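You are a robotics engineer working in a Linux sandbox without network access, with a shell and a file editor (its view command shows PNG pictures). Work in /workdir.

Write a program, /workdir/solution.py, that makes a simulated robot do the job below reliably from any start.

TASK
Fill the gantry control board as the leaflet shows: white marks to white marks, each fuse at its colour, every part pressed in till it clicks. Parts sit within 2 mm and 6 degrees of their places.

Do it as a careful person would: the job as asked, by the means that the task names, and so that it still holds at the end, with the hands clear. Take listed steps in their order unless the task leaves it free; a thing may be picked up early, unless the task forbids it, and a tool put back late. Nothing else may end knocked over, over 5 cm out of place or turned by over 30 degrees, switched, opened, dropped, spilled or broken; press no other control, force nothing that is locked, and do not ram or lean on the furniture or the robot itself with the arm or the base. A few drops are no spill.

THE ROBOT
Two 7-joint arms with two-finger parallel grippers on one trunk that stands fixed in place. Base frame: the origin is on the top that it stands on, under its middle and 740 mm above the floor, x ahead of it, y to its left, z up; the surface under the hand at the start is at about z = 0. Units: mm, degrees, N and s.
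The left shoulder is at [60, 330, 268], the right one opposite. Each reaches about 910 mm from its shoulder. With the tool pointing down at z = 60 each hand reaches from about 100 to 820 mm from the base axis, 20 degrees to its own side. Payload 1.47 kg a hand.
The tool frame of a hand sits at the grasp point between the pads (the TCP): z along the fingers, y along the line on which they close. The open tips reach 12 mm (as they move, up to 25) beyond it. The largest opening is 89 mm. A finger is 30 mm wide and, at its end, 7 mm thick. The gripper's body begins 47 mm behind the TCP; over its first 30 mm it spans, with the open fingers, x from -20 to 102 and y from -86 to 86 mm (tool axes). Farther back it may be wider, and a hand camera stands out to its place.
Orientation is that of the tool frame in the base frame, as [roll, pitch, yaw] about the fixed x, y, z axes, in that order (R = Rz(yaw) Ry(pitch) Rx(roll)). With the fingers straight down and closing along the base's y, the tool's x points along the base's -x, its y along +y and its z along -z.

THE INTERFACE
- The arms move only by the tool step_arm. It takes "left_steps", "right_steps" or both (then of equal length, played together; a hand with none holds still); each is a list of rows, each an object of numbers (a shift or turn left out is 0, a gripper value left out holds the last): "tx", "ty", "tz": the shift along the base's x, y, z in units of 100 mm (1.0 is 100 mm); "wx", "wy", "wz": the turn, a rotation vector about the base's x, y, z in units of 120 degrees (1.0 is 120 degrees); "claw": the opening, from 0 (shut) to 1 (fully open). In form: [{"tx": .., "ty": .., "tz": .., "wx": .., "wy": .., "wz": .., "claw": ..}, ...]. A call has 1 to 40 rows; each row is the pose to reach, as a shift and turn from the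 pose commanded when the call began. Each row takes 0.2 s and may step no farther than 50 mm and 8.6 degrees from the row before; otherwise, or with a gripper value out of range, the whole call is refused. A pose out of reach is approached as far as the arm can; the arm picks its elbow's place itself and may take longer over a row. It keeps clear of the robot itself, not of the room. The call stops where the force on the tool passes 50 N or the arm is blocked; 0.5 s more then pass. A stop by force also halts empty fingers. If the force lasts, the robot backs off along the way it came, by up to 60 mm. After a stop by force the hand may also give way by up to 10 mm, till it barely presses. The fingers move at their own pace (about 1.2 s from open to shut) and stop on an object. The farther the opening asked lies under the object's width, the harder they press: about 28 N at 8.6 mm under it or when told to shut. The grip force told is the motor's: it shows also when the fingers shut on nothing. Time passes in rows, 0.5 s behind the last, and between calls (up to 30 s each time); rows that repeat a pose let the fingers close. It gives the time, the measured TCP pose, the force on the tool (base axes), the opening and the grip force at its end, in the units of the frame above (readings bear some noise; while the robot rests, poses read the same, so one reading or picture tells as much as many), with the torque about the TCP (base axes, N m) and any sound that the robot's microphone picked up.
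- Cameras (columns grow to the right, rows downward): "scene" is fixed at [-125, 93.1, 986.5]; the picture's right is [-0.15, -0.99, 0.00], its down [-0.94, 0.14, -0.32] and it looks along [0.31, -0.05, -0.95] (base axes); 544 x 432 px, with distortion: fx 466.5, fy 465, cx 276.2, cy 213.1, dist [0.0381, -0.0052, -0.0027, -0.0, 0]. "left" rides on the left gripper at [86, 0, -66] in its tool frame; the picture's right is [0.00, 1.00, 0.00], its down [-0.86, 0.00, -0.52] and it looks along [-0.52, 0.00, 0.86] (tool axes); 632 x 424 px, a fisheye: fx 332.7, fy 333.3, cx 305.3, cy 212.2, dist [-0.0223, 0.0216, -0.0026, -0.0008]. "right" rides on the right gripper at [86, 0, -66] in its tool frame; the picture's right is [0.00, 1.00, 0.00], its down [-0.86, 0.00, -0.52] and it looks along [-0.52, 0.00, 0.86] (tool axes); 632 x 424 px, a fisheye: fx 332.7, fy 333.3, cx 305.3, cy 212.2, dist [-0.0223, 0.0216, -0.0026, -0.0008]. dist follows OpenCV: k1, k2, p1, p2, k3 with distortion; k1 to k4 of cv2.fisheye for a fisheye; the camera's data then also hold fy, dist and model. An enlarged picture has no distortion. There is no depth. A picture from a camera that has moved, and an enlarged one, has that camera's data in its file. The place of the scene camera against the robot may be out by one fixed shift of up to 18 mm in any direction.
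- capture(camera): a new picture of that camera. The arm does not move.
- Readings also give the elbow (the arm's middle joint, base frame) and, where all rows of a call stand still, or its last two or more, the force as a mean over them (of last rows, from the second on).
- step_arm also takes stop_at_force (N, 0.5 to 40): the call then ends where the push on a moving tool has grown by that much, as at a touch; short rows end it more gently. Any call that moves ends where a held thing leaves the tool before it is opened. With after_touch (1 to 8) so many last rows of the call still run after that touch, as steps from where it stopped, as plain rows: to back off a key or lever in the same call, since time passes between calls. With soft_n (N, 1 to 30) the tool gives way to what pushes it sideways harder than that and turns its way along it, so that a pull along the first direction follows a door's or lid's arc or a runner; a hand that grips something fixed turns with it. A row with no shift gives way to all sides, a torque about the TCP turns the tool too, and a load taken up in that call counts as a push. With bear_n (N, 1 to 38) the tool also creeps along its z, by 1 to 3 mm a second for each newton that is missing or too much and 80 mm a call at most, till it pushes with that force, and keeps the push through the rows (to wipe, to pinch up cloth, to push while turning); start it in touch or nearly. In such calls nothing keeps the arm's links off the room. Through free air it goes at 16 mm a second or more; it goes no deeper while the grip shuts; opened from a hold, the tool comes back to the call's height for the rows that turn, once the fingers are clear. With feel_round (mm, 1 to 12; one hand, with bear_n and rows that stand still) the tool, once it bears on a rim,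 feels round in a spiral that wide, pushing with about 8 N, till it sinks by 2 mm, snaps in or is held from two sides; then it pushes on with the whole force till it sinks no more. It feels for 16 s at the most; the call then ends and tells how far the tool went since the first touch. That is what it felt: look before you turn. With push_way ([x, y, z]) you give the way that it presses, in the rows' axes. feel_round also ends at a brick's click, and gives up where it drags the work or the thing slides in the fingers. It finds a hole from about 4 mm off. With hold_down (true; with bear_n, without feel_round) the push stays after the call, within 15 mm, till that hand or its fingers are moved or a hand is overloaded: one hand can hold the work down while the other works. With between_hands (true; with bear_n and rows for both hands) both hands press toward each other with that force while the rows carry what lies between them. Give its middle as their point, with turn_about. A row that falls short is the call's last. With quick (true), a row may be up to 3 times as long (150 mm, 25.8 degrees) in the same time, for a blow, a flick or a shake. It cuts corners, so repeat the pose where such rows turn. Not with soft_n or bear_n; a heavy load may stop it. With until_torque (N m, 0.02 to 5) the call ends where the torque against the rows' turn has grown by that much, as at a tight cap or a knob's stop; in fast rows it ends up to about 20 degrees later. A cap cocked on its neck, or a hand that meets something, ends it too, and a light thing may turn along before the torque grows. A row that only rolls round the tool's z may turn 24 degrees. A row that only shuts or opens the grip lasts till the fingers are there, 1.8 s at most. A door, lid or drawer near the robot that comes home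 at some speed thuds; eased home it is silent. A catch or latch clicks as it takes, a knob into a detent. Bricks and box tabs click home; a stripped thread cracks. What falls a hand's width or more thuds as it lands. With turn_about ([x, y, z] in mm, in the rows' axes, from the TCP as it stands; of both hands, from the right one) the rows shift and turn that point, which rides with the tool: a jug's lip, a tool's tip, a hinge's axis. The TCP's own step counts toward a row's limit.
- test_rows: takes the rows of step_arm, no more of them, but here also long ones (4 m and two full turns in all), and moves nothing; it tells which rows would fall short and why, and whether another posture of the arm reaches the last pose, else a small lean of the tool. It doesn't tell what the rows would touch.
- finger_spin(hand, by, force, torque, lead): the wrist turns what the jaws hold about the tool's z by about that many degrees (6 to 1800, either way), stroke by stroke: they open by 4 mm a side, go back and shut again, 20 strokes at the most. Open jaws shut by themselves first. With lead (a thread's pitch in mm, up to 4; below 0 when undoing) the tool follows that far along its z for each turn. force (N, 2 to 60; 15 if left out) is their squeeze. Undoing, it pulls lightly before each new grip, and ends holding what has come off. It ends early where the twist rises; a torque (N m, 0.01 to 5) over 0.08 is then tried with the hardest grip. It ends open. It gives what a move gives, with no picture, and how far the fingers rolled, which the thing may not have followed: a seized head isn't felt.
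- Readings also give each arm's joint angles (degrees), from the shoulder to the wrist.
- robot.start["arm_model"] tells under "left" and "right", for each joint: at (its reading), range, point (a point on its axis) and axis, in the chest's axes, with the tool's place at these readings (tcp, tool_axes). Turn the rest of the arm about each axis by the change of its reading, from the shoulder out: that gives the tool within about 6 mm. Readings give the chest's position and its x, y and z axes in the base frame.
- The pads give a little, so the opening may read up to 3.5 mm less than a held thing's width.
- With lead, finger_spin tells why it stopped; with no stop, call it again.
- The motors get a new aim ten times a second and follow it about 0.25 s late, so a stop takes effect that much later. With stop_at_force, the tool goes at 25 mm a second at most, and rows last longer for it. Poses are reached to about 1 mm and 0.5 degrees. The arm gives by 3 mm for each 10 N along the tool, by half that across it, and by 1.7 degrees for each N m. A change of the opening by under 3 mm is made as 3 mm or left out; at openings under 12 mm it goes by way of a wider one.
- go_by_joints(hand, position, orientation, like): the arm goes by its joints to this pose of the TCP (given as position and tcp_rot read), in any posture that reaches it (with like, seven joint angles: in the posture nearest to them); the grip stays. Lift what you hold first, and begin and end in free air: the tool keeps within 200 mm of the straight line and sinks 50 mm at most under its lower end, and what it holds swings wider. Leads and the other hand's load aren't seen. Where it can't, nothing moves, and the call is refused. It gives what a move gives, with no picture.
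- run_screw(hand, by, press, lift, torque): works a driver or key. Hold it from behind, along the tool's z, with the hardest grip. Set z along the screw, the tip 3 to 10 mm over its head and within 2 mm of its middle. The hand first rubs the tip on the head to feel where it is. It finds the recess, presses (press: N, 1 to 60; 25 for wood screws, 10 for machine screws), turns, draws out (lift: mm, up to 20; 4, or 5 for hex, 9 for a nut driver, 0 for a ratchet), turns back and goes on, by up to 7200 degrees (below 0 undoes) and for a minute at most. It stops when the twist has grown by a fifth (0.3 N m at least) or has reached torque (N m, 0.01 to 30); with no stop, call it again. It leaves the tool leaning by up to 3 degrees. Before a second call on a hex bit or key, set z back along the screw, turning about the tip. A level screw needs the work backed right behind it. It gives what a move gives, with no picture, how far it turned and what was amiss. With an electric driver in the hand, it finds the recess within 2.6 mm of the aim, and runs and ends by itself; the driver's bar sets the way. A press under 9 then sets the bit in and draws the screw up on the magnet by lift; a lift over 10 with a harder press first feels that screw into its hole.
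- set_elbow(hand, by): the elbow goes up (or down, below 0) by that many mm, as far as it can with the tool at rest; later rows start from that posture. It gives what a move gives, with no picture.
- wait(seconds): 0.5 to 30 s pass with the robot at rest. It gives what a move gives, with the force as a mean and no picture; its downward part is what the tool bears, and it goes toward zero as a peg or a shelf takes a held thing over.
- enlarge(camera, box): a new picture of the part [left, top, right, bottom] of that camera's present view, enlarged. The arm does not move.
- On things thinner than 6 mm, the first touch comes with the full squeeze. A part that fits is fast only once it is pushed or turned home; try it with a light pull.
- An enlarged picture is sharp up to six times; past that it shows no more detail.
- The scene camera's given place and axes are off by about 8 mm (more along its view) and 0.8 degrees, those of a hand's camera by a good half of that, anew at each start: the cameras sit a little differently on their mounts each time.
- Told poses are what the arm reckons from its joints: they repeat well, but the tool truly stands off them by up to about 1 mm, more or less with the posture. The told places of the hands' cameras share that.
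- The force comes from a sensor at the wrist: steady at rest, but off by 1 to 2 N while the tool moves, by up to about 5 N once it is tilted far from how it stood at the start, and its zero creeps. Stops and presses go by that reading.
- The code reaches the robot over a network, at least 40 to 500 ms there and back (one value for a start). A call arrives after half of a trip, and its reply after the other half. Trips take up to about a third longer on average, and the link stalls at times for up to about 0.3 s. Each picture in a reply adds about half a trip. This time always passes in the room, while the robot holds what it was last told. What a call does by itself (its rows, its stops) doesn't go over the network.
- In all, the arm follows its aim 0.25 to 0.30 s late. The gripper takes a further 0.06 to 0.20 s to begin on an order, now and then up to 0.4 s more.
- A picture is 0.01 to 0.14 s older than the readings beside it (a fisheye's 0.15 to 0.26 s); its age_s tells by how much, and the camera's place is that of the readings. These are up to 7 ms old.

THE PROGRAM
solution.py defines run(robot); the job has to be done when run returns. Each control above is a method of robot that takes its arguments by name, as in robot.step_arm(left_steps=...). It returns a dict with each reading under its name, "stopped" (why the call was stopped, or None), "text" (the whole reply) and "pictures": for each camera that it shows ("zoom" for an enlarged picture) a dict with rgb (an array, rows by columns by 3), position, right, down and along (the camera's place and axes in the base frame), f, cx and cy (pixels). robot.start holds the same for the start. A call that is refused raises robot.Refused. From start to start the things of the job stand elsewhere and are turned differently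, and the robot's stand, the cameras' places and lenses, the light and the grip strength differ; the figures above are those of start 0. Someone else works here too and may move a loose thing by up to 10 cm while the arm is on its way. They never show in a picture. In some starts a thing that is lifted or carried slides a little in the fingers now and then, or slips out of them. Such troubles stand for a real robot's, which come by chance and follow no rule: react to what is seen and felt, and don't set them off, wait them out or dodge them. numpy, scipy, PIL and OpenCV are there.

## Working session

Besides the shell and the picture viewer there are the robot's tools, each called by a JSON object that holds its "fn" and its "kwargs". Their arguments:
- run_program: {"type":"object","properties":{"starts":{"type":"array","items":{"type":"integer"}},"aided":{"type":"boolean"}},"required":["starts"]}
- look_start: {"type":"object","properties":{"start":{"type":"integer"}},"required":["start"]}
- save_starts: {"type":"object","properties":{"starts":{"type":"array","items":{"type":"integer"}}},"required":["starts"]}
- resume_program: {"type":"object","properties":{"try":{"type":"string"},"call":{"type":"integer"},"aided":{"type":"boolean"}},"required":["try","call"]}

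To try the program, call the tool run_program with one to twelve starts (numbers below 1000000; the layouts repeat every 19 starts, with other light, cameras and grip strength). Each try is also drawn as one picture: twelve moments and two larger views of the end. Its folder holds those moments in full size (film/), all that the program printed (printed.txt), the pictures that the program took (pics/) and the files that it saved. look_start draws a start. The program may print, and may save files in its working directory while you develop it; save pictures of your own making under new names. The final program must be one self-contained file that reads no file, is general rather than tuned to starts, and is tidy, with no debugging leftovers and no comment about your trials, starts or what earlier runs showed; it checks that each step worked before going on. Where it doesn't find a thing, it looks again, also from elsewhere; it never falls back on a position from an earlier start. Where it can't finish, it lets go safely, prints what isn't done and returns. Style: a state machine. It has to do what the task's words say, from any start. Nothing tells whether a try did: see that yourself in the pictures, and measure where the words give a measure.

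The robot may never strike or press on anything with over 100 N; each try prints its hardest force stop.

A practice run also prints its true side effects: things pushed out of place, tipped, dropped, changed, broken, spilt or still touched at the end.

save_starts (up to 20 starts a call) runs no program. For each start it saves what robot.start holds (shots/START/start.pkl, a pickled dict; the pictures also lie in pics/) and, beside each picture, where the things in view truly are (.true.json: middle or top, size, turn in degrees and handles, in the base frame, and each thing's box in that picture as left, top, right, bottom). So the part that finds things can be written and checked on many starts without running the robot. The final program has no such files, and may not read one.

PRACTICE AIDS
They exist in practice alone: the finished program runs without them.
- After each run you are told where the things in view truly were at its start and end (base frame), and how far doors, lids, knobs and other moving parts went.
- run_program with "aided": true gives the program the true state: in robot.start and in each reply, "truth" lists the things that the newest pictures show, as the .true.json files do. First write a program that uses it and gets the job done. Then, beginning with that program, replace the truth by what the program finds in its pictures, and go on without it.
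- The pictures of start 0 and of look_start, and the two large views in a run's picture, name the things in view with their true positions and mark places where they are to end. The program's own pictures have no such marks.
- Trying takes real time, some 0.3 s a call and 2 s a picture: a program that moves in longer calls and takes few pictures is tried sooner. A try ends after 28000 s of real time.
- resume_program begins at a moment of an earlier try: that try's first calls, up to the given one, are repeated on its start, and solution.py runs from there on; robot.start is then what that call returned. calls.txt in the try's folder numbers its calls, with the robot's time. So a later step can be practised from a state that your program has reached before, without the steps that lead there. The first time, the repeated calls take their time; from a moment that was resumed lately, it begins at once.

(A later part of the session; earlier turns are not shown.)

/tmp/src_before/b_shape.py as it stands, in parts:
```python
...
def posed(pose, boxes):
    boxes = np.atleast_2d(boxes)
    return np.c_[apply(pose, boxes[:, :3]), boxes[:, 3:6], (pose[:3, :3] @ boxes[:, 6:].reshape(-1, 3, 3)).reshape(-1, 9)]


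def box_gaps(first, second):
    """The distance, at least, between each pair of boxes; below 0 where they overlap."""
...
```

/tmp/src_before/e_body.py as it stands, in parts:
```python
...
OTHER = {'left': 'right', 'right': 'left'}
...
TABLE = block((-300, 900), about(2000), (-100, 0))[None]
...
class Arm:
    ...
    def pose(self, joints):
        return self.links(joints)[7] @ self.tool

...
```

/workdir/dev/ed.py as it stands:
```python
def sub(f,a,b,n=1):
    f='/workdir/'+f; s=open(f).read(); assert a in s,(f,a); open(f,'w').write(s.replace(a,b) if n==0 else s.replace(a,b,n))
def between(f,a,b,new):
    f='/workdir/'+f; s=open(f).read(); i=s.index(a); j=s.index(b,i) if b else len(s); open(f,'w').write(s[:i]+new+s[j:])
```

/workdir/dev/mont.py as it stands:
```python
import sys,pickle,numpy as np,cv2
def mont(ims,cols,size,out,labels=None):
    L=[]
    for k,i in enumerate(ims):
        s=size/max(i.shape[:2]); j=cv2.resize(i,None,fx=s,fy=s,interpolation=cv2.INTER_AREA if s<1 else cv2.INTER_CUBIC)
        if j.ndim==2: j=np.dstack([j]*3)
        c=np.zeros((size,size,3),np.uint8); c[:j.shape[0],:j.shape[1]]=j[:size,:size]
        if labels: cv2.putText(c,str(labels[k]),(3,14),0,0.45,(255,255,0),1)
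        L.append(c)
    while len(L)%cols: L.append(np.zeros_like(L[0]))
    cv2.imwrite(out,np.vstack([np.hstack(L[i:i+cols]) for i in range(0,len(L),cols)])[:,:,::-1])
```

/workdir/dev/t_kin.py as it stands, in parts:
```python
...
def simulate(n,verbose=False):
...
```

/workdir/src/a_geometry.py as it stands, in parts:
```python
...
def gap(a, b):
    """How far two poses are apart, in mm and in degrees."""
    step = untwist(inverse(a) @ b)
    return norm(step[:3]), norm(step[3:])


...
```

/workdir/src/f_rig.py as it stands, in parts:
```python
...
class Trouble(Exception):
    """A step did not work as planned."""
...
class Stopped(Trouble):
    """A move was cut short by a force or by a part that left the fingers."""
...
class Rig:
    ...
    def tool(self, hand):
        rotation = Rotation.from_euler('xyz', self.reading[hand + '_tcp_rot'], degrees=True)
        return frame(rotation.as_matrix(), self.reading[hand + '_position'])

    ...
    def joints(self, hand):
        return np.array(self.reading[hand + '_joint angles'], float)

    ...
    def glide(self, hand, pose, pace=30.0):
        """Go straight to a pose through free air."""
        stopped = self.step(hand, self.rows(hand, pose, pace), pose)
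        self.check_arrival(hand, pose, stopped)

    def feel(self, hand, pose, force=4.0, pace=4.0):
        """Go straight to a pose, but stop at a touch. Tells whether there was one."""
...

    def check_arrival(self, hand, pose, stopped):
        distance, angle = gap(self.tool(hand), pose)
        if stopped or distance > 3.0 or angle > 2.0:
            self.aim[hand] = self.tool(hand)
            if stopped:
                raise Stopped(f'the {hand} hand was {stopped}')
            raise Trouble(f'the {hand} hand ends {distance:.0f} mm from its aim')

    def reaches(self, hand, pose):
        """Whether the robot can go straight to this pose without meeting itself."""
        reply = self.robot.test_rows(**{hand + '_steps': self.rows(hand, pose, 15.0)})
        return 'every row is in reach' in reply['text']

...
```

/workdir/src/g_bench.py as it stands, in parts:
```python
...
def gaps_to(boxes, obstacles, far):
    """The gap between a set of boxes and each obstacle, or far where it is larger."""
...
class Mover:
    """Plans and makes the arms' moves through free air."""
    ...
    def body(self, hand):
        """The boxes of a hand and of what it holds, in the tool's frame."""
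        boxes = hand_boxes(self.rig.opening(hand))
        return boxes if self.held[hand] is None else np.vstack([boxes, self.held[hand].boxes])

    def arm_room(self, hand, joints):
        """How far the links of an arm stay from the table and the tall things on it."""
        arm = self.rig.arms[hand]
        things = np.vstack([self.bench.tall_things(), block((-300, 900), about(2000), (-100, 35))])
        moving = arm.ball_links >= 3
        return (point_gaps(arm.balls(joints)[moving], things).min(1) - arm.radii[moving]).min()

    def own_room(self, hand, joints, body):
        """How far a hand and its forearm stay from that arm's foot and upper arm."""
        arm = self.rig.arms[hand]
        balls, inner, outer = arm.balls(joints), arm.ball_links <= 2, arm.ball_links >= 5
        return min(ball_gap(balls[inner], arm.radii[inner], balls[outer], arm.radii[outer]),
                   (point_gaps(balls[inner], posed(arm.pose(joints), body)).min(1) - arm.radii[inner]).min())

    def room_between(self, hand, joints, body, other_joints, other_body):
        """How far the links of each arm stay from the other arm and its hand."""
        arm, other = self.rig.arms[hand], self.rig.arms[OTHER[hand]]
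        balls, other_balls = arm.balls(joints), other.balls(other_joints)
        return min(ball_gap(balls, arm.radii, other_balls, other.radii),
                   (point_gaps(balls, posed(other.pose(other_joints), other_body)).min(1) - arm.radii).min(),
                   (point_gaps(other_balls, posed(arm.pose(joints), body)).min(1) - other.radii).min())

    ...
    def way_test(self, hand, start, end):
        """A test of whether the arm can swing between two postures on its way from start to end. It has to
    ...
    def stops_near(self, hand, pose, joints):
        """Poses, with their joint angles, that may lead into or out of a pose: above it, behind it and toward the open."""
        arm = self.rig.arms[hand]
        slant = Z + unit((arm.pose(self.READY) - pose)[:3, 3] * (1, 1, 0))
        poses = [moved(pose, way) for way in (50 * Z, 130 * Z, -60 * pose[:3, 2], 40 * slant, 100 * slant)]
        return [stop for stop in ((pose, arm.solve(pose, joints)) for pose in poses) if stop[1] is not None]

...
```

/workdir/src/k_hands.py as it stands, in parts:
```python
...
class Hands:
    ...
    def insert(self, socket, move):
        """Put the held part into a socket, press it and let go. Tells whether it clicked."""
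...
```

View /workdir/viz/a.png

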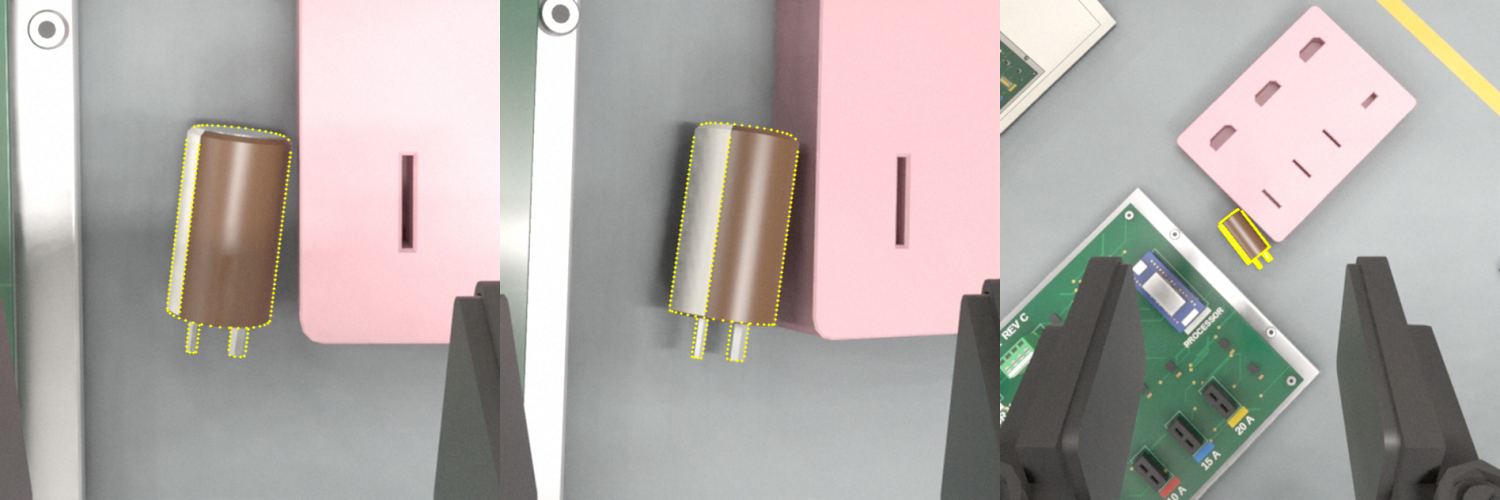

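```bash
cd /workdir/dev; cat > t_r8.py <<'E'
import t_kin, lib
from lib import *
old=Mover.route; count=[0]
def route(self,hand,pose,joints):
    try: return old(self,hand,pose,joints)
    except Trouble:
        count[0]+=1
        arm,other=self.rig.arms[hand],OTHER[hand]; body,ob=self.body(hand),self.body(other)
        obstacles=np.vstack([self.bench.obstacles(),posed(self.rig.tool(other),ob)])
        room=lambda j:np.r_[gaps_to(posed(arm.pose(j),body),obstacles,14).min(),self.arm_room(hand,j),self.own_room(hand,j,body),self.room_between(hand,j,body,self.rig.joints(other),ob)].round()
        print('FAIL',hand,'other',self.rig.joints(other).round())
        for name,p,j in(('start',self.rig.aim[hand],self.rig.joints(hand)),('end',pose,joints)):
            print(' ',name,p[:3,3].round(),p[:3,2].round(2),p[:3,0].round(2),j.round(),room(j))
            for q,k in self.stops_near(hand,p,j): print('     ',q[:3,3].round(),k.round(),room(k))
        if count[0]>=int(sys.argv[2]): sys.exit()
        raise
Mover.route=route
t_kin.simulate(int(sys.argv[1]))
E
OMP_NUM_THREADS=1 python t_r8.py 8 3 > /tmp/a.txt & OMP_NUM_THREADS=1 python t_r8.py 3 1; wait; cat /tmp/a.txt
```

```text
FAIL right other [-100.  -30.    0.  130.    0.   80.   60.]
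  start [ 366. -442.  318.] [ 0.  0. -1.] [ 0.17 -0.98 -0.  ] [-20. -30.   0. 130.   0.  80.  60.] [ 14. 167. 177. 368.]
      [ 366. -442.  368.] [-20. -29.  -0. 121.   0.  88.  60.] [ 14. 172. 196. 369.]
      [ 366. -442.  448.] [-20. -24.  -0. 104.   0. 100.  60.] [ 14. 179. 226. 373.]
      [ 366. -442.  378.] [-20. -28.  -0. 119.   0.  89.  60.] [ 14. 172. 200. 370.]
      [ 365. -402.  358.] [-16. -32.   2. 124.   1.  87.  66.] [ 14. 171. 188. 371.]
      [ 364. -342.  418.] [-10. -30.   5. 113.   3.  97.  75.] [ 14. 179. 209. 379.]
  end [ 36. 155.  64.] [-0.09 -0.19 -0.98] [-0.44 -0.87  0.21] [  91.   23.    0.  113.    7.   54. -157.] [ 14.   8. 210.  -5.]
      [ 36. 155. 114.] [  91.   19.   -0.  111.    6.   61. -156.] [ 14.   9. 214. -39.]
      [ 36. 155. 194.] [  90.   13.   -0.  105.    6.   73. -155.] [ 14.  10. 225. -69.]
      [ 42. 166. 123.] [  90.   20.   -0.  108.    6.   63. -156.] [ 14.  13. 220. -54.]
      [ 65. 127. 104.] [  88.   15.   -0.  118.    6.   58. -159.] [ 14.  26. 201. -17.]
      [108.  86. 164.] [  83.    3.   -1.  122.    4.   66. -164.] [ 14.  44. 193.  16.]
FAIL left other [71. 21. -0. 98. -0. 61. -1.]
  start [  4. 651. 318.] [-0. -0. -1.] [-0.94  0.34  0.  ] [-100.  -30.    0.  130.    0.   80.   60.] [ 14. 150. 178.  20.]
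      [  4. 651. 368.] [-100.  -29.   -0.  121.    0.   88.   60.] [ 14. 154. 196.  22.]
      [  4. 651. 448.] [-100.  -24.   -0.  104.    0.  100.   60.] [ 14. 174. 226.  28.]
      [  4. 651. 378.] [-100.  -28.    0.  119.    0.   89.   60.] [ 14. 156. 200.  23.]
      [ 27. 619. 358.] [-98. -36.   1. 127.   1.  89.  63.] [ 14. 123. 172.  12.]
      [ 62. 570. 418.] [-95. -42.   3. 120.   2. 101.  68.] [ 14.  97. 165.   9.]
  end [366. 442. 318.] [-0.  0. -1.] [0.17 0.98 0.  ] [-20. -30.   0. 130.   0.  80.  60.] [ 14. 152. 178.  20.]
      [366. 442. 368.] [-20. -29.  -0. 121.   0.  88.  60.] [ 14. 172. 196.  20.]
      [366. 442. 448.] [-20. -24.  -0. 104.   0. 100.  60.] [ 14. 179. 226.  20.]
      [366. 442. 378.] [-20. -28.   0. 119.   0.  89.  60.] [ 14. 173. 200.  20.]
      [366. 402. 358.] [-16. -32.   2. 124.   1.  87.  66.] [ 14. 171. 189.  24.]
      [365. 342. 418.] [-10. -30.   5. 113.   3.  97.  75.] [ 14. 179. 209.  30.]
FAIL right other [-20. -30.   0. 130.   0.  80.  11.]
  start [ 366. -441.  318.] [ 0.  0. -1.] [ 0.17 -0.98 -0.  ] [-20. -30.   0. 130.   0.  80.  60.] [ 14. 170. 178. 369.]
      [ 366. -441.  368.] [-20. -29.  -0. 121.  -0.  88.  60.] [ 14. 172. 196. 370.]
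      [ 366. -441.  448.] [-20. -24.  -0. 104.  -0. 100.  60.] [ 14. 179. 226. 373.]
      [ 366. -441.  378.] [-20. -28.  -0. 119.  -0.  89.  60.] [ 14. 172. 200. 370.]
      [ 366. -401.  358.] [-16. -32.   2. 125.   1.  87.  66.] [ 14. 171. 188. 371.]
      [ 365. -341.  418.] [-10. -30.   5. 113.   3.  97.  75.] [ 14. 179. 209. 377.]
  end [184. 247.  61.] [ 0.    0.21 -0.98] [0.   0.98 0.21] [ 77.  29.   0. 111.   5.  28. -17.] [ 14.  67. 214.  10.]
      [184. 247. 111.] [ 77.  23.   0. 110.   4.  35. -16.] [ 14.  79. 216. -10.]
      [184. 247. 191.] [ 77.  17.  -0. 105.   4.  46. -15.] [ 14.  79. 224. -15.]
      [184. 235. 120.] [ 77.  20.   0. 113.   5.  35. -17.] [ 14.  81. 211.  -6.]
      [201. 211. 101.] [ 74.  19.   0. 118.   6.  31. -20.] [ 14.  92. 201.  22.]
      [225. 156. 161.] [ 70.   6.   0. 125.   7.  38. -25.] [ 14. 113. 187.  59.]
DRIVER Y: the right hand has no free way to [184. 247.  61.].
FAIL right other [-20. -30.   0. 130.   0.  80. -60.]
  start [ 366. -441.  318.] [ 0.  0. -1.] [ 0.17 -0.98 -0.  ] [-20. -30.   0. 130.   0.  80.  60.] [ 14. 170. 178. 369.]
      [ 366. -441.  368.] [-20. -29.  -0. 121.  -0.  88.  60.] [ 14. 172. 196. 370.]
      [ 366. -441.  448.] [-20. -24.  -0. 104.  -0. 100.  60.] [ 14. 179. 226. 373.]
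      [ 366. -441.  378.] [-20. -28.  -0. 119.  -0.  89.  60.] [ 14. 172. 200. 370.]
      [ 366. -401.  358.] [-16. -32.   2. 125.   1.  87.  66.] [ 14. 171. 188. 371.]
      [ 365. -341.  418.] [-10. -30.   5. 113.   3.  97.  75.] [ 14. 179. 209. 377.]
  end [184. 247.  61.] [ 0.    0.21 -0.98] [0.   0.98 0.21] [ 77.  29.   0. 111.   5.  28. -17.] [ 14.  67. 214.  10.]
      [184. 247. 111.] [ 77.  23.   0. 110.   4.  35. -16.] [ 14.  79. 216. -10.]
      [184. 247. 191.] [ 77.  17.  -0. 105.   4.  46. -15.] [ 14.  79. 224. -15.]
      [184. 235. 120.] [ 77.  20.   0. 113.   5.  35. -17.] [ 14.  81. 211.  -6.]
      [201. 211. 101.] [ 74.  19.   0. 118.   6.  31. -20.] [ 14.  92. 201.  22.]
      [225. 156. 161.] [ 70.   6.   0. 125.   7.  38. -25.] [ 14. 113. 187.  59.]
```

```bash
cd /workdir/dev; python - <<'E'
s=open('t_r8.py').read()
s=s.replace("        if count[0]>=","""        st=self.stops_near(hand,pose,joints); t=self.way_test(hand,self.rig.joints(hand),joints)
        print([t(k,joints) for q,k in st],t(st[-1][1],st[-2][1]),t(self.rig.joints(hand),st[-1][1]))
        for j in np.linspace(st[-2][1],joints,8): print(arm.pose(j)[:3,3].round(),room(j),box_gaps(posed(arm.pose(j),body),TABLE).min().round())
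        if count[0]>=""")
open('t_r8.py','w').write(s)
E
OMP_NUM_THREADS=1 python t_r8.py 8 2 | tail -9
```

```text
[False, False, False, False, False] True True
[201. 211. 101.] [ 14.  92. 201.  22.] 74.0
[199. 216.  96.] [ 14.  90. 203.  18.] 68.0
[196. 222.  91.] [ 14.  88. 205.  14.] 63.0
[194. 227.  85.] [ 14.  86. 207.  11.] 57.0
[192. 232.  79.] [ 14.  82. 208.   9.] 52.0
[190. 237.  73.] [ 14.  77. 210.   9.] 46.0
[187. 242.  67.] [ 14.  72. 212.   9.] 40.0
[184. 247.  61.] [ 14.  67. 214.  10.] 34.0
```

```bash
cd /workdir; cat dev/ed.py; rm -rf /tmp/src_before; cp -r src /tmp/src_before; python - <<'E'
import sys; sys.path.insert(0,'dev')
from ed import *
# rig
sub('f_rig', """        self.check_arrival(hand, pose, stopped)

    def feel""", """        self.check_arrival(hand, pose, stopped, 8.0)

    def feel""")
between('f_rig', "    def check_arrival", "    def reaches", '''    def check_arrival(self, hand, pose, stopped, slack=3.0):
        distance, angle = gap(self.tool(hand), pose)
        if stopped or max(distance, angle) > 2.0:
            self.aim[hand] = self.tool(hand)
        if stopped:
            raise Stopped(f'the {hand} hand was {stopped}')
        if max(distance, angle) > slack:
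            raise Trouble(f'the {hand} hand ends {distance:.0f} mm from its aim')

''')
E
```

```text
def sub(f,a,b,n=1):
    f='/workdir/'+f; s=open(f).read(); assert a in s,(f,a); open(f,'w').write(s.replace(a,b) if n==0 else s.replace(a,b,n))
def between(f,a,b,new):
    f='/workdir/'+f; s=open(f).read(); i=s.index(a); j=s.index(b,i) if b else len(s); open(f,'w').write(s[:i]+new+s[j:])Traceback (most recent call last):
  File "<stdin>", line 4, in <module>
  File "/workdir/dev/ed.py", line 2, in sub
    f='/workdir/'+f; s=open(f).read(); assert a in s,(f,a); open(f,'w').write(s.replace(a,b) if n==0 else s.replace(a,b,n))
                       ~~~~^^^
FileNotFoundError: [Errno 2] No such file or directory: '/workdir/f_rig'
```

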